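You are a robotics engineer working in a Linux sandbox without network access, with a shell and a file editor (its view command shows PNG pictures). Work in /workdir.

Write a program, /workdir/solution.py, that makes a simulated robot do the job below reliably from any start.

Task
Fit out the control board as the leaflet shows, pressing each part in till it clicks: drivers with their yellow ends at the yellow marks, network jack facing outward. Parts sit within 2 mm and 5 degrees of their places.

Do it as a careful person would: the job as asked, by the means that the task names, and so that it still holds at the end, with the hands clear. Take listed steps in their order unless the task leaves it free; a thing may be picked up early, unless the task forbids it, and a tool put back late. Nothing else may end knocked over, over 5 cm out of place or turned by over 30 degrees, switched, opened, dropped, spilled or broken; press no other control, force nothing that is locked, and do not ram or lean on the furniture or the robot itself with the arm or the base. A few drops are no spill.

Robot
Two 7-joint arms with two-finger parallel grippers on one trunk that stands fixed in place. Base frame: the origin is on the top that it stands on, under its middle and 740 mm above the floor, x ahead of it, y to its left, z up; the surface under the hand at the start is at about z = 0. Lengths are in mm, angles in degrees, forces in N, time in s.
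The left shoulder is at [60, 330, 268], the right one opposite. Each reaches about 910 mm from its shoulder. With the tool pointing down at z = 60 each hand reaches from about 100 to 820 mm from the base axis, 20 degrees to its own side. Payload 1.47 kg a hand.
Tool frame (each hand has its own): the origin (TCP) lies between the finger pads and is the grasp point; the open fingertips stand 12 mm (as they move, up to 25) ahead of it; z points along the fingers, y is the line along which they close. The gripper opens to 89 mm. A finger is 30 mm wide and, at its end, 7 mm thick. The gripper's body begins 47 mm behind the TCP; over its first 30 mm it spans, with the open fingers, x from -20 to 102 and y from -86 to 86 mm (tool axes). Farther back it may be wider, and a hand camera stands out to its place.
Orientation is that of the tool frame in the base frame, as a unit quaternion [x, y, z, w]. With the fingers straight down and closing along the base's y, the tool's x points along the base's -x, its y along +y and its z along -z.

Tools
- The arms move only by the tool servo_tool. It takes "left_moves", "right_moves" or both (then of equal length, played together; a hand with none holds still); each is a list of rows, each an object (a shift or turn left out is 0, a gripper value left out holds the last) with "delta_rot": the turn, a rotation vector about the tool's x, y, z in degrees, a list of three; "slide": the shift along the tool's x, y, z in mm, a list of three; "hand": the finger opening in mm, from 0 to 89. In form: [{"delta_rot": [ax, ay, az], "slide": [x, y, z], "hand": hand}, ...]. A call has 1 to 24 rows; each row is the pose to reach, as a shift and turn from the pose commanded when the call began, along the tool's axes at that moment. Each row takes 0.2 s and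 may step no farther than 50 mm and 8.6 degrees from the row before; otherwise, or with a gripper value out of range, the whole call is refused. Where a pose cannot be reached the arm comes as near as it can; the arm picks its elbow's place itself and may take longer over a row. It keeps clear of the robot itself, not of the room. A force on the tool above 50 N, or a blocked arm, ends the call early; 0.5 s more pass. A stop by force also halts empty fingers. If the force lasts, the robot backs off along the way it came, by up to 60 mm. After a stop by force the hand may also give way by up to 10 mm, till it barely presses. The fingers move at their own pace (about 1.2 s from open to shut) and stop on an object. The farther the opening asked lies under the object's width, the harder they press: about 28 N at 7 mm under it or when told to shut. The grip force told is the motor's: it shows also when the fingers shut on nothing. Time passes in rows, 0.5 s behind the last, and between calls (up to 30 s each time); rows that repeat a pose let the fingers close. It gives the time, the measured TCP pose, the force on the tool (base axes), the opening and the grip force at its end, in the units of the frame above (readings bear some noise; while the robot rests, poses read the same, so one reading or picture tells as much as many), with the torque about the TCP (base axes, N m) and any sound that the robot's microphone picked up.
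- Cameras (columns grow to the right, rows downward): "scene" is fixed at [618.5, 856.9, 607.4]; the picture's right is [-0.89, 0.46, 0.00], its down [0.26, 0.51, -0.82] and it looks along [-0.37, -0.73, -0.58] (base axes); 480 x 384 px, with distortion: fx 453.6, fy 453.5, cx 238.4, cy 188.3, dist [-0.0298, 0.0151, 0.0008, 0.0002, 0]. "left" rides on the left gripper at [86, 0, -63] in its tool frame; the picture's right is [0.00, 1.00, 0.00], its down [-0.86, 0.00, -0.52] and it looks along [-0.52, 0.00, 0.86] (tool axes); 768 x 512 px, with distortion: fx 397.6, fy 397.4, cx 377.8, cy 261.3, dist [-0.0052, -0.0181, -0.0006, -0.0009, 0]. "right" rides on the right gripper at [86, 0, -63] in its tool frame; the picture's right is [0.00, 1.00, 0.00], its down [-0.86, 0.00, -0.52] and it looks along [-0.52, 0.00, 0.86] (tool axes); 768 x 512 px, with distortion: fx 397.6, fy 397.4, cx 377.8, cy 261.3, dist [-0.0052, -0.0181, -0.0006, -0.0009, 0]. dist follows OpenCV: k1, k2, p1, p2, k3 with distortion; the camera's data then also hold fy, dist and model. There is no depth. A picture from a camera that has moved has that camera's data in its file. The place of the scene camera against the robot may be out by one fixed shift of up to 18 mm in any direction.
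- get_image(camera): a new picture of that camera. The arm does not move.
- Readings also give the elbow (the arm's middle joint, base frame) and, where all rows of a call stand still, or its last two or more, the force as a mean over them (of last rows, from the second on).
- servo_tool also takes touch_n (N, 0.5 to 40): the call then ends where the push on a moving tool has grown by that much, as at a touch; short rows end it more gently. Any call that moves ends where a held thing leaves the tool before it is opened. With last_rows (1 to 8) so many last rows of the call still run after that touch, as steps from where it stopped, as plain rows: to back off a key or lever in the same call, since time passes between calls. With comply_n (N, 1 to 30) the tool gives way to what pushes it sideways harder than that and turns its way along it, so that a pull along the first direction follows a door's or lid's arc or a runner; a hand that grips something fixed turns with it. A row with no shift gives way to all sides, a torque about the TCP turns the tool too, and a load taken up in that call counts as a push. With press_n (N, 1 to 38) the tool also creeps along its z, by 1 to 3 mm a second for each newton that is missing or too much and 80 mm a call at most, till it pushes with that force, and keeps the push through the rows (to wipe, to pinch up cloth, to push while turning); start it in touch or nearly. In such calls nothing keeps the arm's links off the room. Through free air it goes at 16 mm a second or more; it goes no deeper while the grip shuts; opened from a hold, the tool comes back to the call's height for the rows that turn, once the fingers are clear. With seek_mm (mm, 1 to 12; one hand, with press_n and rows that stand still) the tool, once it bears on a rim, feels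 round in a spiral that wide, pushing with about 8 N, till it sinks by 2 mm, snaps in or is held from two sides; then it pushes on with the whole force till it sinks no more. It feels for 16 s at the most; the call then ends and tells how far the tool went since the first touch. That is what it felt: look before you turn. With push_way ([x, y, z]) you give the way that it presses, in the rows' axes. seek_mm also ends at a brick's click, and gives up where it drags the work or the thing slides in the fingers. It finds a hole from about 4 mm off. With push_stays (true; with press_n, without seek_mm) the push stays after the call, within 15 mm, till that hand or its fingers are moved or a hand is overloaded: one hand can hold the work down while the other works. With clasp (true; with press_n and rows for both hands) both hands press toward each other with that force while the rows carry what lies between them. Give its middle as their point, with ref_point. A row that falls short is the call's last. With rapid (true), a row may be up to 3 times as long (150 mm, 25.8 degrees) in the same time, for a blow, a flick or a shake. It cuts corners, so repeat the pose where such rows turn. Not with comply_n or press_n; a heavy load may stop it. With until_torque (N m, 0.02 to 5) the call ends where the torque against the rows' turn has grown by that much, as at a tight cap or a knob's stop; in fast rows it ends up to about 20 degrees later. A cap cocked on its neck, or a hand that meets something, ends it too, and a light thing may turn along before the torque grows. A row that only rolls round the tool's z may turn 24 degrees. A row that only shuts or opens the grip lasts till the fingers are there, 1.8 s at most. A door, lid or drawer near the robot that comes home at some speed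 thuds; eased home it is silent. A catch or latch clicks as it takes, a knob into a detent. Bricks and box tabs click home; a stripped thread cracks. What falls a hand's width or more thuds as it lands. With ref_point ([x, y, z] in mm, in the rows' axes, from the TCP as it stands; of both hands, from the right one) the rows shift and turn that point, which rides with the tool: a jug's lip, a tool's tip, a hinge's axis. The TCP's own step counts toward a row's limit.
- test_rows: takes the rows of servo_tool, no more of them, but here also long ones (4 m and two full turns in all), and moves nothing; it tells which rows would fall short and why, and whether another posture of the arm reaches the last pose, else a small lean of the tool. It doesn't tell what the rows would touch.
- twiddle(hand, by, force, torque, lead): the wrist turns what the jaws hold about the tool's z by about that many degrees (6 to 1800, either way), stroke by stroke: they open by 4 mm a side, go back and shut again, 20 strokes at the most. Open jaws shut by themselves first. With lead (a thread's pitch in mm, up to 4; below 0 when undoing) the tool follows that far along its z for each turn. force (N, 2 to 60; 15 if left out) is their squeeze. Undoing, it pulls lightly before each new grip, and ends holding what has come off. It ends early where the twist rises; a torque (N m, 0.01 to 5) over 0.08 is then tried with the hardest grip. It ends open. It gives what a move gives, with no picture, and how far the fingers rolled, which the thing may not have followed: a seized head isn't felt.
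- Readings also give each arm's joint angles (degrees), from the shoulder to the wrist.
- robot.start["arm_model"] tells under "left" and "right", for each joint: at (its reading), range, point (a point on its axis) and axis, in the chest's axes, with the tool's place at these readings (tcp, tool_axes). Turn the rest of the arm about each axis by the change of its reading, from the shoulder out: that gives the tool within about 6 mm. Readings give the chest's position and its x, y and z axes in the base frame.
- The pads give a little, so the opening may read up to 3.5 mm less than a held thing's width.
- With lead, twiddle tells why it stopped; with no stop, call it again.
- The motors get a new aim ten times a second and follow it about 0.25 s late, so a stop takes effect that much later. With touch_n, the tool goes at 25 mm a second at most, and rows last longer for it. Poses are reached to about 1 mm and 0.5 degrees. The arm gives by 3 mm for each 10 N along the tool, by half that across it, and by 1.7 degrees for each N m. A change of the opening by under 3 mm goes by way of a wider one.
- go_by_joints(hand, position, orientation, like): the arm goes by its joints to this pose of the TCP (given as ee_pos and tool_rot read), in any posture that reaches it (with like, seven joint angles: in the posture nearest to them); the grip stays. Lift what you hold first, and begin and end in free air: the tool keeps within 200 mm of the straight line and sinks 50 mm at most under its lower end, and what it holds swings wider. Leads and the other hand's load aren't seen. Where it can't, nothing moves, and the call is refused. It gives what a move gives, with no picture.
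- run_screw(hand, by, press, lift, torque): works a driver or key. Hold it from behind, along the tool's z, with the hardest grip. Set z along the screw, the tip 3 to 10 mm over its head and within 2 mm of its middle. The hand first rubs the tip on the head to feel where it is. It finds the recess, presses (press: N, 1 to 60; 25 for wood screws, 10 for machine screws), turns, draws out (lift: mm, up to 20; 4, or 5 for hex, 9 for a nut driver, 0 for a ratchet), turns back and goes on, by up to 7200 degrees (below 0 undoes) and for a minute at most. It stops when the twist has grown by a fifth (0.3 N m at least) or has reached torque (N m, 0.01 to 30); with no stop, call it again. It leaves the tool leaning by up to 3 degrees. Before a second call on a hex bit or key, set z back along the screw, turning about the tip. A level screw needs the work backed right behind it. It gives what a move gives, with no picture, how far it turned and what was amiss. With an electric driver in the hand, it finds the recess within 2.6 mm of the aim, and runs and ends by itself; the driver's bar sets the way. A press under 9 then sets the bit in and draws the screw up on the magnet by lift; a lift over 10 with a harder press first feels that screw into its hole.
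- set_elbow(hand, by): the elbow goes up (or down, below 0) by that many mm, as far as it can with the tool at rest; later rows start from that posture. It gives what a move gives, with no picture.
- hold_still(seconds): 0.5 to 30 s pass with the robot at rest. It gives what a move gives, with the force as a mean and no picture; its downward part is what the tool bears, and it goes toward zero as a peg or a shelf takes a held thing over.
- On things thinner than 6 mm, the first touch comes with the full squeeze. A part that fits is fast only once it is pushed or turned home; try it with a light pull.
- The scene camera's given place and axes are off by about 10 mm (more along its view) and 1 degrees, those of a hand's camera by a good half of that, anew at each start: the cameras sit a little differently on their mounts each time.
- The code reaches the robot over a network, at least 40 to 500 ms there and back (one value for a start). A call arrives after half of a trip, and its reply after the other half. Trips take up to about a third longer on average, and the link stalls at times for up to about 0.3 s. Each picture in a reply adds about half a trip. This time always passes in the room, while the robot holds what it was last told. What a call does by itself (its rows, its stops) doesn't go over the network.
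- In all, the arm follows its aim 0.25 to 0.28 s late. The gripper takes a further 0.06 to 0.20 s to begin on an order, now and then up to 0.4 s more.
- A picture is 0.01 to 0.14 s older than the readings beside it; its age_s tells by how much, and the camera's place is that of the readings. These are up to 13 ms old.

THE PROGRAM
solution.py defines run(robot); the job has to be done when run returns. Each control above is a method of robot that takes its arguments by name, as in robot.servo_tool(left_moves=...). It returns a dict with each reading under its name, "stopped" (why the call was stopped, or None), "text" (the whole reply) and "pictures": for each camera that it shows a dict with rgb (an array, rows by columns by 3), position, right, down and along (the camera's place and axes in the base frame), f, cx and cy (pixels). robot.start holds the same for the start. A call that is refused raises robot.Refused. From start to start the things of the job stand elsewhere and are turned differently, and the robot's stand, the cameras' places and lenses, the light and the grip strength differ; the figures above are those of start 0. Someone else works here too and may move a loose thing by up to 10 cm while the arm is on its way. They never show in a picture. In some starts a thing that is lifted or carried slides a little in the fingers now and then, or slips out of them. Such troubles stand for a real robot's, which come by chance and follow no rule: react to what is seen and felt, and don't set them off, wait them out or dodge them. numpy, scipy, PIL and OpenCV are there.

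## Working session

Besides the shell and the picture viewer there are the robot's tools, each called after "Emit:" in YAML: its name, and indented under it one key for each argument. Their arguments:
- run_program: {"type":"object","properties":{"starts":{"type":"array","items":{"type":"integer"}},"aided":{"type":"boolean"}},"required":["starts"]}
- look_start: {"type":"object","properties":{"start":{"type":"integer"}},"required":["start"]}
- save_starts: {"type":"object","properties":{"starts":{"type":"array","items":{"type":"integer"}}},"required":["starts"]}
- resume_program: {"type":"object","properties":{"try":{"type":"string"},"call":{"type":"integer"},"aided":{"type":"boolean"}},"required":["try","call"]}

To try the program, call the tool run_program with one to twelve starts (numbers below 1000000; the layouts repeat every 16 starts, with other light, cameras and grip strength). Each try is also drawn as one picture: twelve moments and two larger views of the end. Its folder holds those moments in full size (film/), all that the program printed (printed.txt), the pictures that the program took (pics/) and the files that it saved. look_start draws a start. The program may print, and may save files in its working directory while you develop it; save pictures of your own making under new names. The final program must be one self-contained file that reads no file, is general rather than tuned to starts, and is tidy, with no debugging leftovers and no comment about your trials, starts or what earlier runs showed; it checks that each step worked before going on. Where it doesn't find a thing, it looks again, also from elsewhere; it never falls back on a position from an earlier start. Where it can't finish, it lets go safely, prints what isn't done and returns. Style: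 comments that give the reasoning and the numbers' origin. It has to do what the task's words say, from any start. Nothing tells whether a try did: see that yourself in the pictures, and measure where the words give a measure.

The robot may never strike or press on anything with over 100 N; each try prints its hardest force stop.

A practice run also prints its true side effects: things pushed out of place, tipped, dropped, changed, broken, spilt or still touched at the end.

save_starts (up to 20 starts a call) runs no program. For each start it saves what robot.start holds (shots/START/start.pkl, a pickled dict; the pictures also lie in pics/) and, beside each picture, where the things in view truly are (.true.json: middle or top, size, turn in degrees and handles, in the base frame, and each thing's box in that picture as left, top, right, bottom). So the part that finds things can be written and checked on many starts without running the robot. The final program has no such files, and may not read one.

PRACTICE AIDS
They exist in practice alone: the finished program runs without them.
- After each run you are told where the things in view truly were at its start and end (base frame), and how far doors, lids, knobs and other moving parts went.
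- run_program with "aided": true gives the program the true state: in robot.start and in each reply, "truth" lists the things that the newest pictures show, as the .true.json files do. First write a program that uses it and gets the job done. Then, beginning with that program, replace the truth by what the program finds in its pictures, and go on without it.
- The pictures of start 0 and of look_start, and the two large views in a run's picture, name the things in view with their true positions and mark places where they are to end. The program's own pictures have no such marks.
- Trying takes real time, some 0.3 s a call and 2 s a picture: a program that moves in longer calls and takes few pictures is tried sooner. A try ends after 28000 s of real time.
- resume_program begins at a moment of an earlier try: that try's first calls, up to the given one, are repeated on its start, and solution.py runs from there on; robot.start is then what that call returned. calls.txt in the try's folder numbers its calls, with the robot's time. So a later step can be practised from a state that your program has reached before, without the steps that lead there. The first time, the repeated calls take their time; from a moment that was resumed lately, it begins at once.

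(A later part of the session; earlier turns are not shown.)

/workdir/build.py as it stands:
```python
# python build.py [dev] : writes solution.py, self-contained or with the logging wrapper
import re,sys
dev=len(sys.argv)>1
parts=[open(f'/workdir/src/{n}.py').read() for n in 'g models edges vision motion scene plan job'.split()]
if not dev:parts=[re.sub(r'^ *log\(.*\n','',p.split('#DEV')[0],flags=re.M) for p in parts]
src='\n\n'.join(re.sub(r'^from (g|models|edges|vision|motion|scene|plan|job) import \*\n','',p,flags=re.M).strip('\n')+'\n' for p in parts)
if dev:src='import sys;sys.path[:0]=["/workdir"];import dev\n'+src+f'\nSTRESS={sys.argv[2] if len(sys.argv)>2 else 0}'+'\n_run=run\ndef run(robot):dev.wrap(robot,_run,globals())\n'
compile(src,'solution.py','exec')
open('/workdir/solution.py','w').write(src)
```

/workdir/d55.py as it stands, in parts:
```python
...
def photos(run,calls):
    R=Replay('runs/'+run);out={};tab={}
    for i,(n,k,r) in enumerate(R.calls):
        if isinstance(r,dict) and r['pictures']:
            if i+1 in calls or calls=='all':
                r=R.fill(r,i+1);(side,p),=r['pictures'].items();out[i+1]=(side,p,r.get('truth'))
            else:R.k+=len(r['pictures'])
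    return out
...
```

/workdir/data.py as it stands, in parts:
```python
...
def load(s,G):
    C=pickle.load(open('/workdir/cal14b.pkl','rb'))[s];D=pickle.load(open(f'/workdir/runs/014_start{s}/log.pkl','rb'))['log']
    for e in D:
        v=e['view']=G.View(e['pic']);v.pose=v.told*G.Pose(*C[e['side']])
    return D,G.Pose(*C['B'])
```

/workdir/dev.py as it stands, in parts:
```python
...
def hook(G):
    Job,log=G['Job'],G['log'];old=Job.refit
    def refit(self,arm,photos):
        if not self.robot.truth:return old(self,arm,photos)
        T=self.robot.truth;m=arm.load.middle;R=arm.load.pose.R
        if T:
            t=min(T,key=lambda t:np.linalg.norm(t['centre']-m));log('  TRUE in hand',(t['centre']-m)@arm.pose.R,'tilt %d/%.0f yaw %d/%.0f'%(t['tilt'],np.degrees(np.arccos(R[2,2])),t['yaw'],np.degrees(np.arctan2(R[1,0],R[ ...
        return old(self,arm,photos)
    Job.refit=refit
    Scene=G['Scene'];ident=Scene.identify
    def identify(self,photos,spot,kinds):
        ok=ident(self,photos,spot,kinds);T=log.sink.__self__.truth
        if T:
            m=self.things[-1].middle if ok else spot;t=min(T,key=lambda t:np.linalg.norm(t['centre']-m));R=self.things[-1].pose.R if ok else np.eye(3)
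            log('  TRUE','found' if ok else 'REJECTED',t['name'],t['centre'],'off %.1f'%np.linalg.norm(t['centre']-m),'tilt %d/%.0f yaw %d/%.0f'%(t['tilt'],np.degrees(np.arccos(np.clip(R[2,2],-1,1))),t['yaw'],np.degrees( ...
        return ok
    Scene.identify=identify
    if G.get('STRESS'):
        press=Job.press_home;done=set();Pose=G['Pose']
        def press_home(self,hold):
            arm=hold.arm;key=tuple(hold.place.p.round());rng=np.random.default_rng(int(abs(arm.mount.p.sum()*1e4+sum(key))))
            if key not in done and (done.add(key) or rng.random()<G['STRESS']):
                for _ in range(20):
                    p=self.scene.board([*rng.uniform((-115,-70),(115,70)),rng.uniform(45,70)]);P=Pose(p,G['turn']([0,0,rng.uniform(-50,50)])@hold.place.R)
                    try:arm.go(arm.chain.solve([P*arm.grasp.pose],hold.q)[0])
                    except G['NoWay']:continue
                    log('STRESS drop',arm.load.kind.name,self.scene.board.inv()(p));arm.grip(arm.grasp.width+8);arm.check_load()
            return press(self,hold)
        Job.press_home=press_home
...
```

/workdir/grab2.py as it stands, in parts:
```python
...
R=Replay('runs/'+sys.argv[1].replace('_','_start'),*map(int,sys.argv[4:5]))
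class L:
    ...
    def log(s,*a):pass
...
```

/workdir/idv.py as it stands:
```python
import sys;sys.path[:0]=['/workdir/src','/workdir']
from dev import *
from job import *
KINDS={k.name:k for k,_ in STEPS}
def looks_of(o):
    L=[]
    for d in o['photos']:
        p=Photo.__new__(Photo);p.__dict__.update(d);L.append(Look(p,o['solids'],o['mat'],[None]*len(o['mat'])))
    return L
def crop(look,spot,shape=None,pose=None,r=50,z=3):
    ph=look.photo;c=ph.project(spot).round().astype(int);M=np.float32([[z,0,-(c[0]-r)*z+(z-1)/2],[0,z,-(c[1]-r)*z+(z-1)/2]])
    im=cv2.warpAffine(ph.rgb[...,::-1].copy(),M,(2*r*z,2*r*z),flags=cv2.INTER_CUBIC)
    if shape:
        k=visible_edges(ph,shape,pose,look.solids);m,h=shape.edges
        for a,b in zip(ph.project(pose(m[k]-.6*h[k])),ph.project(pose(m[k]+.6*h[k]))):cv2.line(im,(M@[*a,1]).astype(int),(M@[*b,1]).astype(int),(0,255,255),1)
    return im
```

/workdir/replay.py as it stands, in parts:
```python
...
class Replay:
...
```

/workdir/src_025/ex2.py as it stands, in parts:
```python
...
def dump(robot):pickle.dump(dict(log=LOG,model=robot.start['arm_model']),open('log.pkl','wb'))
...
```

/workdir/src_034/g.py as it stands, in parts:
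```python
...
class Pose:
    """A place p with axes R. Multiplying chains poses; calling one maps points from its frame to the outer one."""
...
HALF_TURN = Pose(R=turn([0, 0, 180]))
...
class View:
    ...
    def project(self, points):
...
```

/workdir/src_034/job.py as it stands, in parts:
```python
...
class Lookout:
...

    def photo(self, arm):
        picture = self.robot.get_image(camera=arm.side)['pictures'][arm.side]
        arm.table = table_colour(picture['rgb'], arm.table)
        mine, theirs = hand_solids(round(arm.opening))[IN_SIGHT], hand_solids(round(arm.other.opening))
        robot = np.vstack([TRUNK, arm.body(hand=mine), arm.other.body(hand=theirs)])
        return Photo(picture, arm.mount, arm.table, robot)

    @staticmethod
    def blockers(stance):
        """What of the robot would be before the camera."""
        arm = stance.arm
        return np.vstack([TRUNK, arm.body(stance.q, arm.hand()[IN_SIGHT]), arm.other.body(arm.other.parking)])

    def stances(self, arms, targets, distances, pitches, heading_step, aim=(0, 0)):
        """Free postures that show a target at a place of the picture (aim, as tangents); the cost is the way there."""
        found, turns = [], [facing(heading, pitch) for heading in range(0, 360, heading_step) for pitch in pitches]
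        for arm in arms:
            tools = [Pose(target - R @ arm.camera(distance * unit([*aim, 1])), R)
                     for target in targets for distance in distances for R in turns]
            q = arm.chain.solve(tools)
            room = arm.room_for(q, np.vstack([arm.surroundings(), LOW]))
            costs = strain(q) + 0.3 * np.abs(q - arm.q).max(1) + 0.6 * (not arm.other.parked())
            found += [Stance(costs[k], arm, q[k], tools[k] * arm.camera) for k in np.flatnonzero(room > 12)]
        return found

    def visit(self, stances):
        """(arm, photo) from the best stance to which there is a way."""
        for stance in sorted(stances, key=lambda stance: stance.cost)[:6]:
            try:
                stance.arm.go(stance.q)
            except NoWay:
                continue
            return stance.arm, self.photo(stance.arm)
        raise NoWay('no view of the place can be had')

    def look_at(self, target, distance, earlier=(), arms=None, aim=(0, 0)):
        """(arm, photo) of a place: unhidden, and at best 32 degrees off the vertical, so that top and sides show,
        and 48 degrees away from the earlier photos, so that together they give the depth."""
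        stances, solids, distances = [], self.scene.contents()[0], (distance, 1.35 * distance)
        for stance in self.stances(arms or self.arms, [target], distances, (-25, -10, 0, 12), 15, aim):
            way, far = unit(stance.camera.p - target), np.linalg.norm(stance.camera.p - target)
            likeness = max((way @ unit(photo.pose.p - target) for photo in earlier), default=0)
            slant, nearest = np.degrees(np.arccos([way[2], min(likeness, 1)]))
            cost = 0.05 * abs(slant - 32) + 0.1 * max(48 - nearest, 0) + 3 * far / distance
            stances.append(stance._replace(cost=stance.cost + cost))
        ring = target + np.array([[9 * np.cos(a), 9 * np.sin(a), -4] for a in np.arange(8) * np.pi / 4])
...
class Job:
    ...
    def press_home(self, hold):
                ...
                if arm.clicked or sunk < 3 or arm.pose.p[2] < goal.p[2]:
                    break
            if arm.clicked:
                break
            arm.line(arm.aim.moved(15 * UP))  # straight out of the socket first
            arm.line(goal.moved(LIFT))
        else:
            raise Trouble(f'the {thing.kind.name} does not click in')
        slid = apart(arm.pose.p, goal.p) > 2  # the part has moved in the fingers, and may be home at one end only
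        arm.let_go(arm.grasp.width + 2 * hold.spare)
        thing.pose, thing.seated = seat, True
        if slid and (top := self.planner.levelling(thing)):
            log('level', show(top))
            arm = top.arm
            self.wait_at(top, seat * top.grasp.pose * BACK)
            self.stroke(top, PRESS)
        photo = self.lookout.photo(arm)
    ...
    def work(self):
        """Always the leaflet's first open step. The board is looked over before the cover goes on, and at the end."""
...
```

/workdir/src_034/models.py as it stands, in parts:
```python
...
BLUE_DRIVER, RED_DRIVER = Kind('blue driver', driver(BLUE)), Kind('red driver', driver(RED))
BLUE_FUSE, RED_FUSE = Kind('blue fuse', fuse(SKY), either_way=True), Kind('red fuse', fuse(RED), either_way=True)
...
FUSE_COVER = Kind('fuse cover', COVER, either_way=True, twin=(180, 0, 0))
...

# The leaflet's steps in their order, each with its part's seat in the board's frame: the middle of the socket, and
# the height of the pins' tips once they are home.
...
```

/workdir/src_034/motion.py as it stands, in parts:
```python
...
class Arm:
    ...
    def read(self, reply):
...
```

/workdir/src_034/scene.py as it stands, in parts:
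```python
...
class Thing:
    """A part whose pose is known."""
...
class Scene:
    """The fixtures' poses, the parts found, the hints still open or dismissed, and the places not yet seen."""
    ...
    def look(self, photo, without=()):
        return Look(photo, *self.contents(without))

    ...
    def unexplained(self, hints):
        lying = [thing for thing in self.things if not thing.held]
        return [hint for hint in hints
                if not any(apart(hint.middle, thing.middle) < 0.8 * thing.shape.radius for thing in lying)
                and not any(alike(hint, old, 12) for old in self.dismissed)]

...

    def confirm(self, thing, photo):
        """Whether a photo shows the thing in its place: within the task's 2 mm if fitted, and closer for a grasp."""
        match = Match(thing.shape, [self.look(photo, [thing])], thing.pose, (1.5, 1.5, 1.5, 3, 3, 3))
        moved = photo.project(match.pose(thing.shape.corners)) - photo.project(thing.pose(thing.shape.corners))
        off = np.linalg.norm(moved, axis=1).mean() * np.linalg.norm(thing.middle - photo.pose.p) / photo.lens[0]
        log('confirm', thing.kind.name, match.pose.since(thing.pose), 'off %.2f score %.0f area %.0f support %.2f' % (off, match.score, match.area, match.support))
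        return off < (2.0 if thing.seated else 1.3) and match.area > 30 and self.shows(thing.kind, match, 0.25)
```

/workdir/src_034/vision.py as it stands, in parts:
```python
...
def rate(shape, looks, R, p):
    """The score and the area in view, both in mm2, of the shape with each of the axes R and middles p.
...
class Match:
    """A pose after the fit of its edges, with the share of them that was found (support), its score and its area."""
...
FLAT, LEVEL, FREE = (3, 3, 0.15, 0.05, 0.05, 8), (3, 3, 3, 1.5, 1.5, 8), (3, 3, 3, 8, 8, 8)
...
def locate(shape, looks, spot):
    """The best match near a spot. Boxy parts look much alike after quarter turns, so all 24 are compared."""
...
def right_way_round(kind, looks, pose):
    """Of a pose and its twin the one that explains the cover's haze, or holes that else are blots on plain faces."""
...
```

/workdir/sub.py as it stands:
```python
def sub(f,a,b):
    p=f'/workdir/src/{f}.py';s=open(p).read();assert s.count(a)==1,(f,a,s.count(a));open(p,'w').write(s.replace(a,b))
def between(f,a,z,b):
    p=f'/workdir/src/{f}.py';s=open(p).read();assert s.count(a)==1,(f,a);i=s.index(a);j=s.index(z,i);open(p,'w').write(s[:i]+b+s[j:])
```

```bash
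cd /workdir && cat src/vision.py
```

```text
from edges import *

# ---------------------------------------------------------------------------------------------------------------------
# Colours, and the search for a shape's pose
# ---------------------------------------------------------------------------------------------------------------------

# Light and colour cast vary, so colours are taken relative to the bench top's. A tint is (red - green, blue - green)
# over the sum of the three; brightness is the log of the brightest. Glare and blur draw a tint toward grey, so each
# material covers a line from grey to its purest tint. The figures are sampled from photos of the things themselves:
# purest tint, least share of it, fit of paler tints, spread about the line, darkest, brightest.
GREY = np.array([0.07, -0.03])
PALETTE = {UNKNOWN: ((0.07, -0.04), 0.0, 1.0, 0.025, -3.0, 1.5),
           TABLE: ((-0.008, 0.004), 0.78, 0.0, 0.010, -2.2, 0.6),
           SHADE: ((-0.022, 0.022), 0.86, 0.0, 0.010, -2.2, 0.0),  # in some lights the bench is bluer in a shadow
           PCB: ((-0.28, -0.23), 0.3, 0.85, 0.025, -2.0, 0.9),
           PLATE: ((0.102, -0.103), 0.3, 0.8, 0.022, -1.5, 0.9),
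           BLACK: ((0.00, -0.10), 0.0, 1.0, 0.045, -3.0, -0.9),
           RACK: ((0.055, -0.022), 0.0, 1.0, 0.013, -2.0, -0.2),
           SHINY: ((0.07, -0.05), 0.0, 1.0, 0.035, -0.9, 1.5),
           MIRROR: ((-0.02, 0.11), 0.0, 1.0, 0.035, -1.5, -0.3),
           PAPER: ((0.03, -0.13), 0.0, 1.0, 0.035, -1.4, 0.9),
           SMOKE: ((0.022, -0.012), 0.25, 0.7, 0.011, -0.9, 0.5),
           YELLOW: ((0.21, -0.27), 0.4, 0.4, 0.045, -0.7, 0.9),
           GREEN: ((-0.32, -0.32), 0.4, 0.3, 0.028, -1.8, 0.6),
           NAVY: ((-0.05, 0.27), 0.2, 0.5, 0.020, -1.5, 0.1),
           BLUE: ((-0.12, 0.33), 0.35, 0.4, 0.035, -1.3, 0.1),
           SKY: ((-0.165, 0.195), 0.5, 0.4, 0.050, -1.6, 0.7),
           RED: ((0.65, -0.03), 0.25, 0.4, 0.035, -1.4, 0.7)}
TINTS, LIGHTS = np.linspace(-0.5, 0.75, 256), np.linspace(-3, 1.5, 46)
USUAL_TABLE = np.array([115, 140, 165])  # the bench top's blue grey, until a photo shows enough of it


@cache
def fitness():
    """Tables of how well (0 to 1) each tint and each brightness fits each material."""
    tints = np.stack(np.meshgrid(TINTS, TINTS, indexing='ij'), -1).reshape(-1, 2) - GREY
    by_tint, by_light = [], []
    for material in MATERIALS:
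        purest, least, glare, spread, darkest, brightest = PALETTE[material]
        way = purest - GREY
        share = tints @ way / (way @ way)
        offs = (np.linalg.norm(tints - np.clip(share, lowest, 1)[:, None] * way, axis=1) for lowest in (least, 0))
        pure, pale = (1 / (1 + (off / spread) ** 4) for off in offs)
        by_tint.append(np.maximum(pure, glare * pale))
        by_light.append(0.25 + 0.75 / (1 + ((LIGHTS - np.clip(LIGHTS, darkest, brightest)) / 0.25) ** 2))
    return np.float32(by_tint), np.float32(by_light)


def as_seen(material, upward):
    """Polished metal mirrors the bench, but the ceiling where its normal points up."""
    return np.where((material == MIRROR) & (upward > 0.6), SHINY, material)


def rung(values, ladder):
    return np.clip((values - ladder[0]) / (ladder[1] - ladder[0]) + 0.5, 0, len(ladder) - 1).astype(np.int32)


def table_colour(rgb, otherwise):
    """The bench top's colour in a picture; it is the only large blue grey surface about."""
    pixels = rgb[::4, ::4].reshape(-1, 3) + 1.0
    red, green, blue = pixels.T
    bluish = (blue > 1.17 * red) & (blue < 1.7 * red) & (green > 1.05 * red) & (blue > 0.98 * green)
    pixels = pixels[bluish & (blue < 250) & (green > 50)]
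    if len(pixels) < 0.08 * len(red):
        return otherwise
    return np.median(pixels / pixels[:, 1:2], axis=0) * np.median(pixels[:, 1])


@cache
def ray_grid(lens, width, height):
    """A ray for each two by two pixels."""
    return np.float32(undistort(lens, np.stack(np.meshgrid(np.arange(0.5, width, 2), np.arange(0.5, height, 2)), -1)))


class Photo(View):
    """A view with its colours worked out. `robot` holds the robot's solids as they stood."""

    def __init__(self, picture, mount, table, robot):
        super().__init__(picture, mount)
        self.table, self.robot = np.float32(table), robot

    @property
    def tones(self):
        return self.rgb.astype(np.float32)

    @cached_property
    def colours(self):
        """Each pixel's places in the tables of fitness. The 0.03 keeps the grain from tinting black."""
        red, green, blue = cv2.split(cv2.GaussianBlur(self.tones, (0, 0), 0.7) / self.table + 0.03)
        total = red + green + blue
        tint = rung((red - green) / total, TINTS) * len(TINTS) + rung((blue - green) / total, TINTS)
        light = rung(np.log(np.maximum(np.maximum(red, green), blue)), LIGHTS)
        return tint.astype(np.uint16), light.astype(np.uint8)

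    def fits(self, material, where=np.s_[:, :]):
        (by_tint, by_light), (tint, light) = fitness(), self.colours
        return by_tint[material, tint[where]] * by_light[material, light[where]]

    def stands_out(self):
        """Pixels whose tint differs from that of their surroundings, as a sheen or a shadow on the bench does not."""
        around = cv2.medianBlur(np.ascontiguousarray(self.rgb[4::8, 4::8]), 17)
        around = cv2.resize(around, self.rgb.shape[1::-1]) / self.table + 0.03
        here = cv2.GaussianBlur(self.tones, (0, 0), 1.0) / self.table + 0.03
        return np.abs(here / here.sum(2, keepdims=True) - around / around.sum(2, keepdims=True)).sum(2) > 0.07

    def contrast(self, y, x):
        """How sharply the colour changes at the rim of a patch of pixels."""
        lo, hi = np.maximum([y.min() - 8, x.min() - 8], 0), (y.max() + 9, x.max() + 9)
        tones = np.log(self.rgb[lo[0]:hi[0], lo[1]:hi[1]] + np.float32(15))
        patch = np.zeros(tones.shape[:2], np.uint8)
        patch[y - lo[0], x - lo[1]] = 1
        rim = cv2.morphologyEx(patch, cv2.MORPH_GRADIENT, np.ones((3, 3))) > 0
        step = cv2.morphologyEx(cv2.GaussianBlur(tones, (0, 0), 1.0), cv2.MORPH_GRADIENT, np.ones((5, 5)))
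        return np.median(np.linalg.norm(step[rim], axis=1))

    @cached_property
    def lines(self):
        """The way that lines run at each pixel, as cosine and sine of twice their angle; zero where there are none."""
        tones = cv2.GaussianBlur(np.sqrt(self.tones), (0, 0), 0.7)
        gx, gy = (cv2.Sobel(tones, -1, *order, scale=1 / 8) for order in ((1, 0), (0, 1)))
        xx, yy, xy = (cv2.transform(a * b, np.ones((1, 3))) for a, b in ((gx, gx), (gy, gy), (gx, gy)))
        lines = np.dstack([yy - xx, -2 * xy]) / (xx + yy + 0.02)[..., None]
        return cv2.GaussianBlur(lines, (0, 0), 0.8).astype(np.float16)


class Look:
    """A photo with what is known to be in it: each pixel's solid, material and depth, and how well its colour fits."""

    def __init__(self, photo, solids, materials, owners):
        self.photo, self.solids = photo, np.vstack([solids, photo.robot])
        height, width = photo.rgb.shape[:2]
        rays = ray_grid(photo.lens, width, height) @ np.float32(photo.pose.R.T)
        depth, which, face = cast(self.solids, photo.pose.p, rays)
        unknown = len(photo.robot) + 1  # the robot's solids, and last the void
        material = np.r_[materials, [UNKNOWN] * unknown][which]
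        material = as_seen(material, np.abs(self.solids[which, 5 + 3 * face])).astype(np.uint8)
        self.which, self.material, self.depth = (a.reshape(height // 2, width // 2).repeat(2, 0).repeat(2, 1)
                                                 for a in (which.astype(np.int16), material, np.float32(depth)))
        self.owners = owners + [None] * unknown
        self.fit = np.maximum(photo.fits(self.material), photo.fits(SHADE) * (self.material == TABLE))

    def covered_by(self, things):
        return np.array([owner in things for owner in self.owners])[self.which]

    def shows(self, point):
        """Whether a part at that point (10 mm round it, 25 mm deep) would be in plain view."""
        points = point + 10 * np.array([[0, 0, 0], [1, 0, 0], [-1, 0, 0], [0, 1, 0], [0, -1, 0]])
        pixels = self.photo.project(points)
        if not self.photo.inside(pixels, 10).all():
            return False
        x, y = pixels.astype(int).T
        return (self.depth[y, x] > np.linalg.norm(points - self.photo.pose.p, axis=1) - 25).all()


@cache
def sight_lines(shape):
    """200 evenly spread directions, and for each the samples of skin and edges that the shape itself doesn't hide."""
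    k = np.arange(200) + 0.5
    z, angle = 1 - k / 100, k * np.pi * (1 + 5 ** 0.5)
    directions = np.c_[np.sqrt(1 - z * z) * np.cos(angle), np.sqrt(1 - z * z) * np.sin(angle), z]
    points, open_to = np.vstack([shape.skin[0], shape.edges[0]]), []
    for eye in shape.middle + directions * 10 * shape.radius:
        far = np.linalg.norm(points - eye, axis=1)
        open_to.append(cast(shape.solids[shape.material != UNKNOWN], eye, unit(points - eye))[0] > far - 0.3)
    return directions, np.array(open_to)


def rate(shape, looks, R, p):
    """The score and the area in view, both in mm2, of the shape with each of the axes R and middles p.

    The score counts the area whose colour the shape explains better than what lies behind it, and the edges that
    run along lines of the photo.
    """
    directions, open_to = sight_lines(shape)
    (patches, normals, material), (middles, halves) = shape.skin, shape.edges
    # Many poses at once get an even share of the samples: 80000 in all, but 150 each at least.
    share = min(1.0, max(80000 / len(R), 150) / open_to.shape[1])
    chosen = np.flatnonzero(np.arange(open_to.shape[1]) * 0.618034 % 1 < share)
    points = np.float32(np.vstack([patches, middles]) - shape.middle)
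    score, seen = np.zeros(len(R)), np.zeros(len(R))
    for look in looks:
        photo = look.photo
        eye = np.einsum('nij,ni->nj', R, photo.pose.p - p)
        n, k = np.nonzero(open_to[(eye @ directions.T).argmax(1)][:, chosen])
        world = (points[chosen] @ np.float32(R).transpose(0, 2, 1))[n, k] + p[n]
        k, pixels = chosen[k], photo.project(world)
        x, y = np.clip(pixels + 0.5, 0, photo.last).astype(int).T
        sight = eye[n] - points[k]
        far = np.sqrt(np.einsum('ij,ij->i', sight, sight))
        shows = photo.inside(pixels) & (look.depth[y, x] > far - 2)

        i = np.flatnonzero(shows & (k < len(patches)))
        area = np.maximum(np.einsum('ij,ij->i', sight[i], normals[k[i]]), 0) / far[i]
        fit = photo.fits(as_seen(material[k[i]], (R[:, 2] @ unit(normals).T)[n[i], k[i]]), (y[i], x[i]))
        score += np.bincount(n[i], area * (fit - look.fit[y[i], x[i]]), len(R))
        seen += np.bincount(n[i], area, len(R))

        # An edge counts as a strip a third of a step wide; the 0.3 makes an edge with no line under it a loss.
        i = np.flatnonzero(shows & (k >= len(patches)))
        half = np.einsum('nij,nj->ni', R[n[i]], halves[k[i] - len(patches)])
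        dx, dy = (photo.project(world[i] + half) - pixels[i]).T
        lines, length = photo.lines[y[i], x[i]], np.hypot(dx, dy) + 1e-6
        along = (lines[:, 0] * (dx * dx - dy * dy) + lines[:, 1] * 2 * dx * dy) / length ** 2
        score += np.bincount(n[i], shape.step / 3 * 2 * length * far[i] / photo.lens[0] * (along - 0.3), len(R))
    return score / share, seen / share


def search(shape, looks, R, p, spread):
    """The best pose near the given ones: ever fewer of the best are shaken, by ever less than the spread."""
    chance, spread = np.random.default_rng(0), np.array(spread, float)
    score = rate(shape, looks, R, p)[0]
    for keep in (300, 120, 60, 30, 16, 8, 4):
        best = np.argsort(-score)[:keep]
        R, p, shakes = R[best], p[best], max(6, 150 // len(best))
        change = chance.normal(size=(len(best), shakes, 2, 3)) * spread.reshape(2, 3)
        change[:, 0] = 0
        R = (turn(change[:, :, 1].reshape(-1, 3)).reshape(len(best), shakes, 3, 3) @ R[:, None]).reshape(-1, 3, 3)
        p = (p[:, None] + change[:, :, 0]).reshape(-1, 3)
        score = rate(shape, looks, R, p)[0]
        best = score.reshape(-1, shakes).argmax(1) + shakes * np.arange(len(best))
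        R, p, score, spread = R[best], p[best], score[best], spread * 0.75
    k = score.argmax()
    return Pose(p[k], R[k]) * Pose(-shape.middle)


def search_turns(shape, looks, R, pose, spread):
    """The same, from one place with several axes."""
    return search(shape, looks, R, np.tile(pose(shape.middle), (len(R), 1)), spread)


@cache
def rests(shape):
    """The ways to lie on a flat surface, as (axes, height of the middle): the hull's faces under the centre of mass."""
    volume = shape.solids[:, 12:15].prod(1)
    centre = volume @ shape.solids[:, :3] / volume.sum()
    planes = np.unique(ConvexHull(shape.corners).equations.round(4), axis=0)
    ways = []
    for normal, offset in zip(planes[:, :3], planes[:, 3]):
        foot = centre - (centre @ normal + offset) * normal
        if (planes[:, :3] @ foot + planes[:, 3]).max() < 0.02:
            ways.append((Rotation.align_vectors([-UP], [normal])[0].as_matrix(), -(shape.middle @ normal + offset)))
    return ways


def laid(shape, R):
    """The way of lying that is nearest to these axes."""
    lying, height = max(rests(shape), key=lambda way: way[0][2] @ R[2])
    return Rotation.align_vectors([UP], [R @ lying[2]])[0].as_matrix() @ R, height


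class Match:
    """A pose after the fit of its edges, with the share of them that was found (support), its score and its area."""

    def __init__(self, shape, looks, pose, slack, reaches=(3, 2, 1.5)):
        self.pose, self.support, self.information = fit_edges(shape, pose, looks, slack, reaches)
        self.score, self.area = (a[0] for a in rate(shape, looks, self.pose.R[None], self.pose(shape.middle)[None]))


# Slack in x, y, z and in the turns about them: for a part flat on the bench, flat on something else, or leaning.
FLAT, LEVEL, FREE = (3, 3, 0.15, 0.05, 0.05, 8), (3, 3, 3, 1.5, 1.5, 8), (3, 3, 3, 8, 8, 8)
QUARTER_TURNS = Rotation.create_group('O').as_matrix()


def locate(shape, looks, spot):
    """The best match near a spot. Boxy parts look much alike after quarter turns, so all 24 are compared."""
    chance = np.random.default_rng(1)
    R = np.array([yaw @ lying for lying, _ in rests(shape) for yaw in yaws(range(0, 360, 6))])
    pose = search(shape, looks, R, spot + chance.normal(size=(len(R), 3)), (2.5, 2.5, 2.5, 0, 0, 9))
    middle = pose(shape.middle)
    R, heights = map(np.array, zip(*(laid(shape, R) for R in pose.R @ QUARTER_TURNS)))
    on_bench = middle[2] < laid(shape, pose.R)[1] + 4  # the lowest thing to lie on, the plate, is 7 mm high
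    p = np.tile(middle, (len(R), 1))
    if on_bench:
        p[:, 2] = heights
    pose = search(shape, looks, R, p, (1.5, 1.5, 0 if on_bench else 1.5, 0, 0, 4))
    lying = Match(shape, looks, pose, FLAT if on_bench else LEVEL)
    if lying.support > 0.72 and lying.score > 0.7 * lying.area > 0:
        return lying
    # It may lean on something. A free fit always does a little better, so it has to win clearly.
    R = Rotation.random(1200, chance).as_matrix()
    pose = search(shape, looks, R, middle + chance.normal(size=(len(R), 3)), (2, 2, 2, 10, 10, 10))
    leaning = Match(shape, looks, search_turns(shape, looks, pose.R @ QUARTER_TURNS, pose, (1, 1, 1, 4, 4, 4)), FREE)
    rise = leaning.pose(shape.middle)[2] - lying.pose(shape.middle)[2]
    differs = np.linalg.norm(leaning.pose.since(lying.pose)[3:]) > 5 or abs(rise) > 2
    better = leaning.score > 1.08 * lying.score and leaning.support > lying.support + 0.1
    return leaning if differs and better else lying


def pixels_round(shape, photo, pose):
    """Columns and rows of the pixels in a frame round the shape."""
    corners = photo.project(pose(shape.corners))
    lo, hi = np.clip([corners.min(0) - 4, corners.max(0) + 4], 0, photo.last).astype(int)
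    return np.mgrid[lo[0]:hi[0] + 1, lo[1]:hi[1] + 1].reshape(2, -1)


def unevenness(shape, look, pose):
    """The area in mm2 whose brightness is out of line with the rest of its face (fully so at half as much again)."""
    photo, total = look.photo, 0.0
    x, y = pixels_round(shape, photo, pose)
    depth, which, face = cast(placed(shape.solids, pose), photo.pose.p, photo.rays(np.c_[x, y]))
    label = np.where((which >= 0) & (depth < look.depth[y, x] + 2), shape.material[which] * 3 + face, -1)
    light = LIGHTS[photo.colours[1][y, x]]
    for region in (label == k for k in np.unique(label[label >= 0])):
        odd = np.minimum(np.abs(light[region] - np.median(light[region])) / 0.4, 1)
        total += odd @ (depth[region] / photo.lens[0]) ** 2
    return total


def haze_misfit(look, pose):
    """How much of the cover's tints is unexplained if each wall that a ray crosses greys the ground behind it.

    Pixels with another ground are left out, and so are those that the lamps' reflections turn white.
    """
    photo = look.photo
    x, y = pixels_round(COVER, photo, pose)
    ground = look.material[y, x]
    usable = (ground == np.bincount(ground).argmax()) & (photo.rgb[y, x].max(1) < 235)
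    if usable.sum() < 100:
        return 1.0
    x, y = x[usable], y[usable]
    rays = photo.rays(np.c_[x, y])
    crossed = np.array([sum(cast(placed(wall, pose), photo.pose.p, rays)[1] >= 0 for wall in walls)
                        for walls in COVER_WALLS]).T
    red, _, blue = (cv2.GaussianBlur(photo.tones, (0, 0), 1.0)[y, x] / photo.table + 0.03).T
    greyness = (red - blue) / (red + blue)
    return nnls(crossed - crossed.mean(0), greyness - greyness.mean())[1]


def right_way_round(kind, looks, pose):
    """Of a pose and its twin the one that explains the cover's haze, or holes that else are blots on plain faces."""
    if not kind.twin:
        return pose
    if kind is FUSE_COVER:
        return min(pose, pose * kind.twin, key=lambda option: np.prod([haze_misfit(look, option) for look in looks]))
    options = [Match(kind.shape, looks, option, np.array(LEVEL) / 10) for option in (pose, pose * kind.twin)]
    blots = [sum(unevenness(kind.shape, look, match.pose) for look in looks) for match in options]
    return options[np.argmax([match.score - 2 * area for match, area in zip(options, blots)])].pose
#DEV
Match.__repr__=lambda self:'%s score %.0f area %.0f support %.2f' % (self.pose, self.score, self.area, self.support)
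```

```bash
cd /workdir && cat grab2.py pal.py palcmp.py; ls v | grep -c '^id_'; ls v | grep '^id_' | sed -E 's/_[0-9]+\.pkl//' | sort | uniq -c; du -sh v runs; df -h . | tail -1
```

```text
# replays a try and pickles the arguments of each Scene.identify call: python grab2.py RUN_START SRC [STRESS] [upto]
import sys;sys.path[:0]=['/workdir/src','/workdir']
from replay import *
sys.path.insert(0,'/workdir/'+sys.argv[2])
import job,copy
from job import *
G=vars(job)
out=[];old=job.Scene.identify
def ident(self,photos,spot,kinds):
    solids,mat,_=self.contents()
    out.append(dict(n=R.n,photos=[dict(rgb=p.rgb,lens=p.lens,pose=p.pose,table=p.table,robot=p.robot,last=p.last) for p in photos],spot=spot,kinds=[k.name for k in kinds],solids=solids,mat=mat))
    return old(self,photos,spot,kinds)
job.Scene.identify=ident
H=[];oh=job.Scene.spot_hints
def sh(self,look):
    solids,mat,own=self.contents();p=look.photo
    H.append(dict(n=R.n,photos=[dict(rgb=p.rgb,lens=p.lens,pose=p.pose,table=p.table,robot=p.robot,last=p.last)],solids=solids,mat=mat,own=[o is not None for o in own],board=self.board.p.tolist()+self.board.R.ravel().tolist(),things=[(t.middle,t.shape.radius) for t in self.things if not t.held],truth=R.truth))
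    return oh(self,look)
job.Scene.spot_hints=sh
R=Replay('runs/'+sys.argv[1].replace('_','_start'),*map(int,sys.argv[4:5]))
class L:
    truth=None
    def log(s,*a):pass
job.log.sink=L().log
if len(sys.argv)>3 and float(sys.argv[3]):G['STRESS']=float(sys.argv[3]);hook(G)
try:Job(R).work()
except End as e:print(e)
pickle.dump(out,open(f'v/id_{sys.argv[1]}.pkl','wb'));print(sys.argv[1],[o['n'] for o in out])
pickle.dump(H,open(f'v/hn_{sys.argv[1]}.pkl','wb'))
# palette regression: python pal.py hints|ids old|new
from idv import *
import glob,vision
if sys.argv[2]!='old':exec(open('pal_'+sys.argv[2]+'.txt').read())
FAM={'red':0,'blue':1,'network':1,'terminal':2,'cover':3}
def fam(name):
    if 'cover' in name:return {3}
    if 'network' in name:return {1,3}
    if 'terminal' in name:return {2}
    if 'rack' in name or 'board' in name:return set()
    return {0} if 'red' in name else {1} if 'blue' in name else {0,1}
if sys.argv[1]=='hints':
    C=Counter()
    for f in sorted(glob.glob('v/hn_*.pkl')):
        for o in pickle.load(open(f,'rb')):
            sc=Scene();b=np.array(o['board']);sc.board=Pose(b[:3],b[3:].reshape(3,3));sc.things=[1]
            p=Photo.__new__(Photo);p.__dict__.update(o['photos'][0]);look=Look(p,o['solids'],o['mat'],[1 if w else None for w in o['own']])
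            if o['n']<28:continue
            H=[h for h in sc.spot_hints(look) if not any(apart(h.middle,m)<.8*r for m,r in o['things'])]
            T=[t for t in o['truth'] or [] if fam(t['name']) and t['centre'][2]<45 and t['centre'][0]>-50]
            for h in H:
                k=FAMILIES.index(h.family);near=[t for t in T if apart(np.array(t['centre']),h.middle)<25]
                C['hint',k,'true' if any(k in fam(t['name']) for t in near) else 'piece' if near else 'false']+=1
            for t in T:
                c=np.array(t['centre'],float)
                if not any(apart(c,m)<8 for m,r in o['things']) and in_view(c[None],p.pose,np.vstack([o['solids'],p.robot]))[0]:
                    C['part',t['name'].split(' ')[-1] if 'fuse' not in t['name'] else t['name'],any(apart(c,h.middle)<25 and FAMILIES.index(h.family) in fam(t['name']) for h in H)]+=1
    print(sorted(C.items()))
else:
    out={}
    for f in sorted(glob.glob('v/id_0*.pkl')):
        for i,o in enumerate(pickle.load(open(f,'rb'))):
            if not any(n in o['kinds'] for n in sys.argv[3:]):continue
            L=looks_of(o);M={n:locate(KINDS[n].shape,L,o['spot']) for n in o['kinds']};n=max(M,key=lambda n:M[n].score*(1+M[n].support));m=M[n]
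            out[f[5:-4],o['n'],i]=(n,m.pose(KINDS[n].shape.middle),m.score,m.area,m.support,m.area>=170 and Scene.shows(KINDS[n],m,.4),sorted(x.score*(1+x.support) for x in M.values())[-2:])
    pickle.dump(out,open('v/pal_%s.pkl'%sys.argv[2],'wb'))
import pickle,sys,numpy as np
A,B=(pickle.load(open('v/pal_%s.pkl'%n,'rb')) for n in sys.argv[1:3])
f=lambda r:'%s %s %.0f/%.0f %.2f %s'%(r[0],r[1].round(),r[2],r[3],r[4],'OK' if r[5] else '--')
for k in A:
    a,b=A[k],B[k]
    if a[5]!=b[5] or (a[5] and (a[0]!=b[0] or np.linalg.norm(a[1]-b[1])>1)):print(k[:2],f(a),'|',f(b))
for D in (A,B):
    for n in {r[0] for r in A.values()}:
        R=[r for r in D.values() if r[0]==n and r[5]];print(n,len(R),'share',np.percentile([r[2]/r[3] for r in R],[0,10,50]).round(2),'margin',np.percentile([r[6][1]/max(r[6][0],1) for r in R],[0,10,50]).round(2))
21
      1 id_025
     10 id_026
     10 id_032
2.0G	v
5.8G	runs
/dev/vda        252G  9.3G   72G  12% /
```

```bash
cd /workdir && cat idv.py | head -30; (python grab2.py 031_51 src_031 0.6 200 > g1.out 2>&1 &) ; python grab2.py 034_71 src_034 0.6 470 > g2.out 2>&1; sleep 5; cat g1.out g2.out | cut -c1-300
```

```text
import sys;sys.path[:0]=['/workdir/src','/workdir']
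from dev import *
from job import *
KINDS={k.name:k for k,_ in STEPS}
def looks_of(o):
    L=[]
    for d in o['photos']:
        p=Photo.__new__(Photo);p.__dict__.update(d);L.append(Look(p,o['solids'],o['mat'],[None]*len(o['mat'])))
    return L
def crop(look,spot,shape=None,pose=None,r=50,z=3):
    ph=look.photo;c=ph.project(spot).round().astype(int);M=np.float32([[z,0,-(c[0]-r)*z+(z-1)/2],[0,z,-(c[1]-r)*z+(z-1)/2]])
    im=cv2.warpAffine(ph.rgb[...,::-1].copy(),M,(2*r*z,2*r*z),flags=cv2.INTER_CUBIC)
    if shape:
        k=visible_edges(ph,shape,pose,look.solids);m,h=shape.edges
        for a,b in zip(ph.project(pose(m[k]-.6*h[k])),ph.project(pose(m[k]+.6*h[k]))):cv2.line(im,(M@[*a,1]).astype(int),(M@[*b,1]).astype(int),(0,255,255),1)
    return im
diverged at 206: get_image ['camera'] for go_by_joints ['hand', 'position', 'like', 'orientation']
034_71 [33, 37, 55, 73, 93, 97, 120, 139, 184, 188, 188]
```

```bash
cd /workdir && sed -i 's/slid = apart(arm.pose.p, goal.p) > 2 /slid = apart(arm.pose.p, goal.p) > 0.8 /' src_034/job.py && python grab2.py 034_71 src_034 0.6 470 > g2.out 2>&1; cat g1.out g2.out | cut -c1-300
cat > e9.py <<'EOF'
from sub import *
sub('models','''# The leaflet's steps in their order,''','''# Kinds that differ by their colour alone.
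DOUBLES = {BLUE_DRIVER: RED_DRIVER, RED_DRIVER: BLUE_DRIVER, BLUE_FUSE: RED_FUSE, RED_FUSE: BLUE_FUSE}

# The leaflet's steps in their order,''')
between('scene','''    @staticmethod
    def shows(kind, match, share):''','''    def confirm(self''','''    @staticmethod
    def shows(kind, match, share):
        """Whether 0.4 of a part's edges are found, and its colour scores the given share of its area.

        With 0.8 of the edges, less colour will do. The cover takes on the colour of what is behind it, so with 0.6
        it needs none of its own.
        """
        if match.score > share * match.area:
            return match.support > 0.4
        return match.support > (0.6 if kind is FUSE_COVER else 0.8 if match.score > 0.6 * share * match.area else 1)

    def identify(self, photos, spot, kinds):
        """Notes the part at a spot, if one of the kinds or its double matches well and shows in each of the photos."""
        looks = [self.look(photo) for photo in photos]
        matches = {kind: locate(kind.shape, looks, spot) for kind in kinds}
        kind = max(kinds, key=lambda kind: matches[kind].score * (1 + matches[kind].support))
        match = matches[kind]
        if kind in DOUBLES and (other := Match(DOUBLES[kind].shape, looks, match.pose, FLAT)).score > match.score:
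            kind, match = DOUBLES[kind], other
        log('identify', spot, kind.name, match)
        each = [rate(kind.shape, [look], match.pose.R[None], match.pose(kind.shape.middle)[None]) for look in looks]
        in_each = all((score[0] > 0.1 * area[0] or kind is FUSE_COVER) and area[0] > 25 for score, area in each)
        # Even a fuse in the rack shows 260 mm2. A match with much less, or sunk into the bench, is something else.
        sunk = Thing(kind, match.pose).floor < -2.5
        if match.area < 170 or sunk or not in_each or not self.shows(kind, match, 0.4):
            return False
        self.things.append(Thing(kind, right_way_round(kind, looks, match.pose)))
        self.hints = self.unexplained(self.hints)
        return True

''')
EOF
python e9.py
cat > dbl.py <<'EOF'
from idv import *
import glob
files=sorted(glob.glob('v/id_0*.pkl'))[int(sys.argv[1])::2];ratio=[]
for f in files:
    for i,o in enumerate(pickle.load(open(f,'rb'))):
        kinds=[KINDS[n] for n in o['kinds']]
        if not any(k in DOUBLES for k in kinds):continue
        L=looks_of(o);M={k:locate(k.shape,L,o['spot']) for k in kinds};k=max(M,key=lambda n:M[n].score*(1+M[n].support));m=M[k]
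        old=m.support>.4 and m.score>.4*m.area
        if not old and Scene.shows(k,m,.4):print('newly accepted',f[5:-4],o['n'],k.name,m.pose(k.shape.middle).round(),m)
        if k in DOUBLES:
            d=Match(DOUBLES[k].shape,L,m.pose,FLAT)
            if old and m.area>170:ratio.append(d.score/m.score)
            if d.score>.75*m.score and (old or Scene.shows(k,d,.4)) and m.area>170:print(f[5:-4],o['n'],k.name,m.pose(k.shape.middle).round(),'%.0f/%.0f %.2f'%(m.score,m.area,m.support),'double %.0f %.2f'%(d.score,d.support))
print(len(ratio),np.percentile(ratio,[0,50,90,99,100]))
EOF
(python dbl.py 0 > g1.out 2>&1 &); timeout 560 python dbl.py 1 > g2.out 2>&1; sleep 10; cat g1.out g2.out
```

```text
end
031_51 [34, 38, 38, 70, 70, 115, 147, 171, 191]
end
034_71 [33, 37, 55, 73, 93, 97, 120, 139, 184, 188, 188, 239, 310, 314, 346, 352, 383, 416, 446, 458]
031_51 191 blue driver [561. 287.  11.] 328/667 0.55 double 768 0.58
032_63 111 blue driver [392. 465.  11.] 663/673 0.65 double 504 0.65
032_63 172 red driver [180. 177.  11.] 551/522 0.68 double 524 0.72
032_63 190 red driver [311.  49.  11.] 453/499 0.78 double 400 0.71
032_63 208 red driver [290. -15.  11.] 488/508 0.70 double 421 0.71
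032_63 226 red driver [269. -79.  11.] 464/546 0.70 double 432 0.66
109 [0.15 0.46 0.58 0.95 2.35]
```

```bash
cd /workdir; pgrep -af dbl.py; cat g1.out; echo ---; cat g2.out; grep -n "DOUBLES" src/*.py | cut -c1-140
```

```text
025_23 102 blue driver [405. 444.  11.] 594/619 0.72 double 462 0.70
032_54 90 blue driver [254. 307.  11.] 469/605 0.45 double 386 0.44
032_62 51 blue driver [464. 215.  11.] 607/592 0.64 double 490 0.69
032_67 53 blue driver [465. 389.  11.] 516/533 0.88 double 466 0.89
034_71 239 red driver [188. 150.  11.] 500/535 0.84 double 430 0.87
newly accepted 034_71 416 network module [248. 116.  27.] [258.6 119.3  29.2] [-161.7  -79.9  178.7] score 353 area 1052 support 0.88
newly accepted 034_71 458 network module [248. 116.  27.] [258.5 119.3  29. ] [-163.   -79.6  179.9] score 291 area 1032 support 0.84
134 [0.08 0.43 0.58 0.85 0.9 ]
---
031_51 191 blue driver [561. 287.  11.] 328/667 0.55 double 768 0.58
032_63 111 blue driver [392. 465.  11.] 663/673 0.65 double 504 0.65
032_63 172 red driver [180. 177.  11.] 551/522 0.68 double 524 0.72
032_63 190 red driver [311.  49.  11.] 453/499 0.78 double 400 0.71
032_63 208 red driver [290. -15.  11.] 488/508 0.70 double 421 0.71
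032_63 226 red driver [269. -79.  11.] 464/546 0.70 double 432 0.66
109 [0.15 0.46 0.58 0.95 2.35]
src/models.py:140:DOUBLES = {BLUE_DRIVER: RED_DRIVER, RED_DRIVER: BLUE_DRIVER, BLUE_FUSE: RED_FUSE, RED_FUSE: BLUE_FUSE}
src/scene.py:308:        if kind in DOUBLES and (other := Match(DOUBLES[kind].shape, looks, match.pose, FLAT)).score > match.score:
src/scene.py:309:            kind, match = DOUBLES[kind], other
```

```bash
cd /workdir && cat > dbl2.py <<'EOF'
from idv import *
tiles=[]
for run,ns in (('032_63',(111,172,190,208,226)),('032_67',(53,)),('034_71',(239,)),('032_54',(90,)),('032_62',(51,)),('031_51',(191,))):
    for o in pickle.load(open(f'v/id_{run}.pkl','rb')):
        kinds=[KINDS[n] for n in o['kinds']]
        if o['n'] not in ns or not any(k in DOUBLES for k in kinds):continue
        L=looks_of(o);M={k:locate(k.shape,L,o['spot']) for k in kinds};k=max(M,key=lambda n:M[n].score*(1+M[n].support));m=M[k]
        if k not in DOUBLES:continue
        s=rate(DOUBLES[k].shape,L,m.pose.R[None],m.pose(k.shape.middle)[None])[0][0]
        print(run,o['n'],k.name,'up %.2f'%m.pose.R[2,2],'own %.0f double %.0f'%(m.score,s))
        tiles.append(np.vstack([crop(l,m.pose(k.shape.middle),r=45,z=2) for l in L]))
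cv2.imwrite('v/a.png',np.hstack(tiles[:10]))
EOF
python dbl2.py
```

```text
032_63 111 blue driver up -1.00 own 663 double 502
032_63 172 red driver up -1.00 own 551 double 522
032_63 190 red driver up -1.00 own 453 double 403
032_63 208 red driver up -1.00 own 488 double 421
032_63 226 red driver up -1.00 own 464 double 428
032_67 53 blue driver up -1.00 own 516 double 466
032_67 53 blue driver up 1.00 own 838 double 468
034_71 239 red driver up -1.00 own 500 double 428
032_54 90 blue driver up -1.00 own 469 double 403
032_62 51 blue driver up -1.00 own 607 double 488
032_62 51 blue fuse up 0.03 own 574 double 176
031_51 191 blue driver up 1.00 own 328 double 770
```

View /workdir/v/a.png

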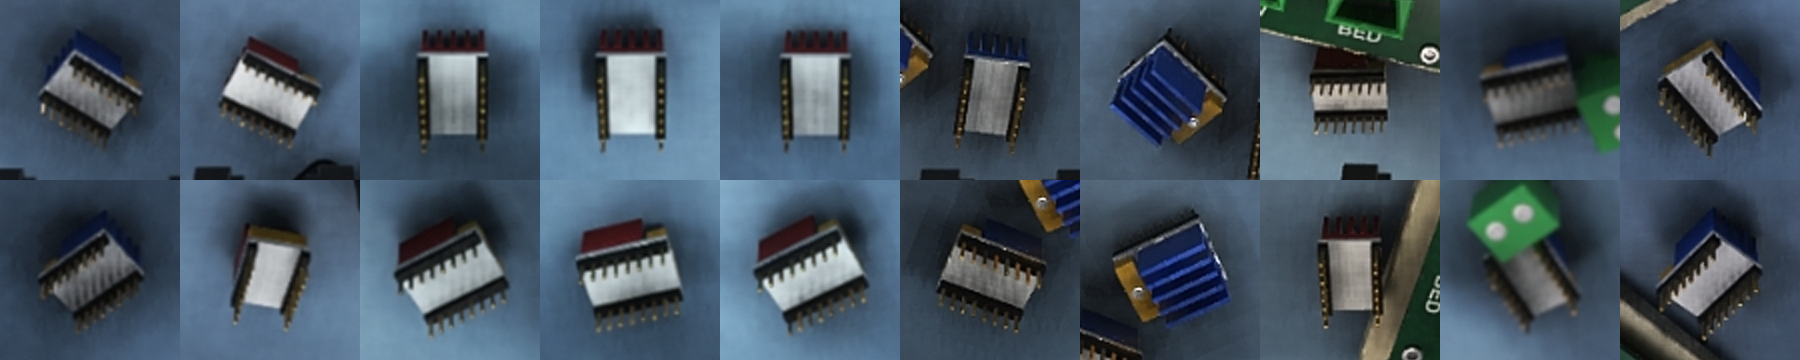

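```bash
cd /workdir && cat > rev.py <<'EOF'
# would the check after seating reject a reversed or recoloured part? python rev.py RUN_START...
import sys;sys.path[:0]=['/workdir/src','/workdir']
from replay import *
sys.path.insert(0,'/workdir/src_034')
import job
from job import *
G=vars(job);D={BLUE_DRIVER:RED_DRIVER,RED_DRIVER:BLUE_DRIVER,BLUE_FUSE:RED_FUSE,RED_FUSE:BLUE_FUSE}
old=job.Scene.confirm;out=[]
def conf(self,thing,photo):
    ok=old(self,thing,photo)
    if thing.seated and ok:
        look=[self.look(photo,[thing])];P=thing.pose;sc=lambda shape,P:rate(shape,look,P.R[None],P(shape.middle)[None])
        m=Match(thing.shape,look,P,(1.5,1.5,1.5,3,3,3));row=dict(kind=thing.kind.name,score=m.score,area=m.area,run=run,n=R.n)
        if len(thing.kind.turns)==1:
            thing.pose=P*HALF_TURN;row['rev_ok']=old(self,thing,photo);thing.pose=P
            row['rev']=Match(thing.shape,look,P*HALF_TURN,(1.5,1.5,1.5,3,3,3)).score
        if thing.kind in D:row['dbl']=sc(D[thing.kind].shape,m.pose)[0][0]
        out.append(row)
    return ok
job.Scene.confirm=conf
class L:
    truth=None
    def log(s,*a):pass
job.log.sink=L().log;G['STRESS']=.6;hook(G);press=Job.press_home
for run in sys.argv[1:]:
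    R=Replay('runs/'+run.replace('_','_start'))
    for c in press.__closure__:
        if isinstance(c.cell_contents,set):c.cell_contents.clear()
    try:Job(R).work()
    except End as e:print(run,e)
    pickle.dump(out,open(f'v/rev_{sys.argv[1]}.pkl','wb'))
EOF
(python rev.py 034_62 034_68 034_72 > g1.out 2>&1 &); timeout 570 python rev.py 034_65 034_74 034_70 > g2.out 2>&1; cat g1.out g2.out | tail -5; pgrep -af rev.py
```

```text
(no output)
```

```bash
cd /workdir; pgrep -af rev.py; ls -la v/rev_*
python - <<'EOF'
import pickle,glob,numpy as np
R=[r for f in glob.glob('v/rev_*.pkl') for r in pickle.load(open(f,'rb'))]
print(len(R),{r['run'] for r in R})
for k in sorted({r['kind'] for r in R}):
    A=[r for r in R if r['kind']==k];p=lambda v:np.percentile(v,[0,10,50,100]).round(2)
    print(k,len(A),'area',p([r['area'] for r in A]).round())
    if 'rev' in A[0]:print('   reversed accepted',sum(r['rev_ok'] for r in A),'(own-rev)/area',p([(r['score']-r['rev'])/r['area'] for r in A]))
    if 'dbl' in A[0]:print('   (own-dbl)/area',p([(r['score']-r['dbl'])/r['area'] for r in A]))
EOF
```

```text
-rw-r--r-- 1 agent agent 7287 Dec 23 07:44 v/rev_034_62.pkl
-rw-r--r-- 1 agent agent 7291 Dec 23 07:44 v/rev_034_65.pkl
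150 {'034_65', '034_62', '034_72', '034_68', '034_70', '034_74'}
blue driver 54 area [170. 206. 291. 409.]
   reversed accepted 39 (own-rev)/area [0.15 0.53 0.69 1.17]
   (own-dbl)/area [0.18 0.28 0.49 0.72]
blue fuse 12 area [ 99.  99. 122. 157.]
   (own-dbl)/area [0.34 0.46 0.68 0.87]
fuse cover 12 area [ 343. 1105. 1252. 1299.]
network module 18 area [512. 561. 598. 673.]
   reversed accepted 16 (own-rev)/area [0.18 0.21 0.28 0.38]
red driver 18 area [157. 192. 302. 398.]
   reversed accepted 12 (own-rev)/area [0.49 0.7  0.83 1.25]
   (own-dbl)/area [0.08 0.47 0.64 0.73]
red fuse 12 area [ 71.  99. 108. 191.]
   (own-dbl)/area [0.91 0.92 0.95 0.98]
terminal block 24 area [ 73. 235. 264. 323.]
   reversed accepted 16 (own-rev)/area [0.   0.08 0.15 0.24]
```

```bash
cd /workdir && cat > e9.py <<'EOF'
from sub import *
between('scene','''    def confirm(self, thing, photo):''','''        moved = photo.project(match.pose''','''    def confirm(self, thing, photo):
        """Whether a photo shows the thing in its place: within the task's 2 mm if fitted, and closer for a grasp.

        A fitted part end for end has nearly the same edges, so neither that nor its double may score clearly better.
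        """
        looks, slack = [self.look(photo, [thing])], (1.5, 1.5, 1.5, 3, 3, 3)
        match = Match(thing.shape, looks, thing.pose, slack)
        for kind, way in ((thing.kind, HALF_TURN), (DOUBLES.get(thing.kind, thing.kind), Pose())):
            if thing.seated and Match(kind.shape, looks, thing.pose * way, slack).score > match.score + 0.1 * match.area:
                log('mistaken', thing.kind.name, kind.name)
                return False
''')
EOF
python e9.py && python - <<'EOF'
s=open('/workdir/dev.py').read()
s=s.replace("    if G.get('STRESS'):\n","""    if G.get('STRESS',0)<0:
        ident2,conf,count=Scene.identify,Scene.confirm,[]
        def identify(self,*a):
            ok=ident2(self,*a)
            if ok and self.things[-1].kind is G['BLUE_DRIVER'] and not count:t=self.things[-1];t.pose=t.pose*G['HALF_TURN'];count.append(t);log('STRESS flipped')
            return ok
        Scene.identify=identify;Scene.confirm=lambda self,thing,photo:(thing in count and not thing.seated) or conf(self,thing,photo)
        G['STEPS'][4:]=[];Job.clear_board=lambda self:0
    if G.get('STRESS',0)>0:
""")
open('/workdir/dev.py','w').write(s)
EOF
awk 'length>120 && !/log\(/{print FILENAME": "FNR": "length}' src/*.py; cp -r src src_035; python build.py dev -1
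```

```text
src/g.py: 218: 130
src/plan.py: 387: 272
src/scene.py: 329: 121
```

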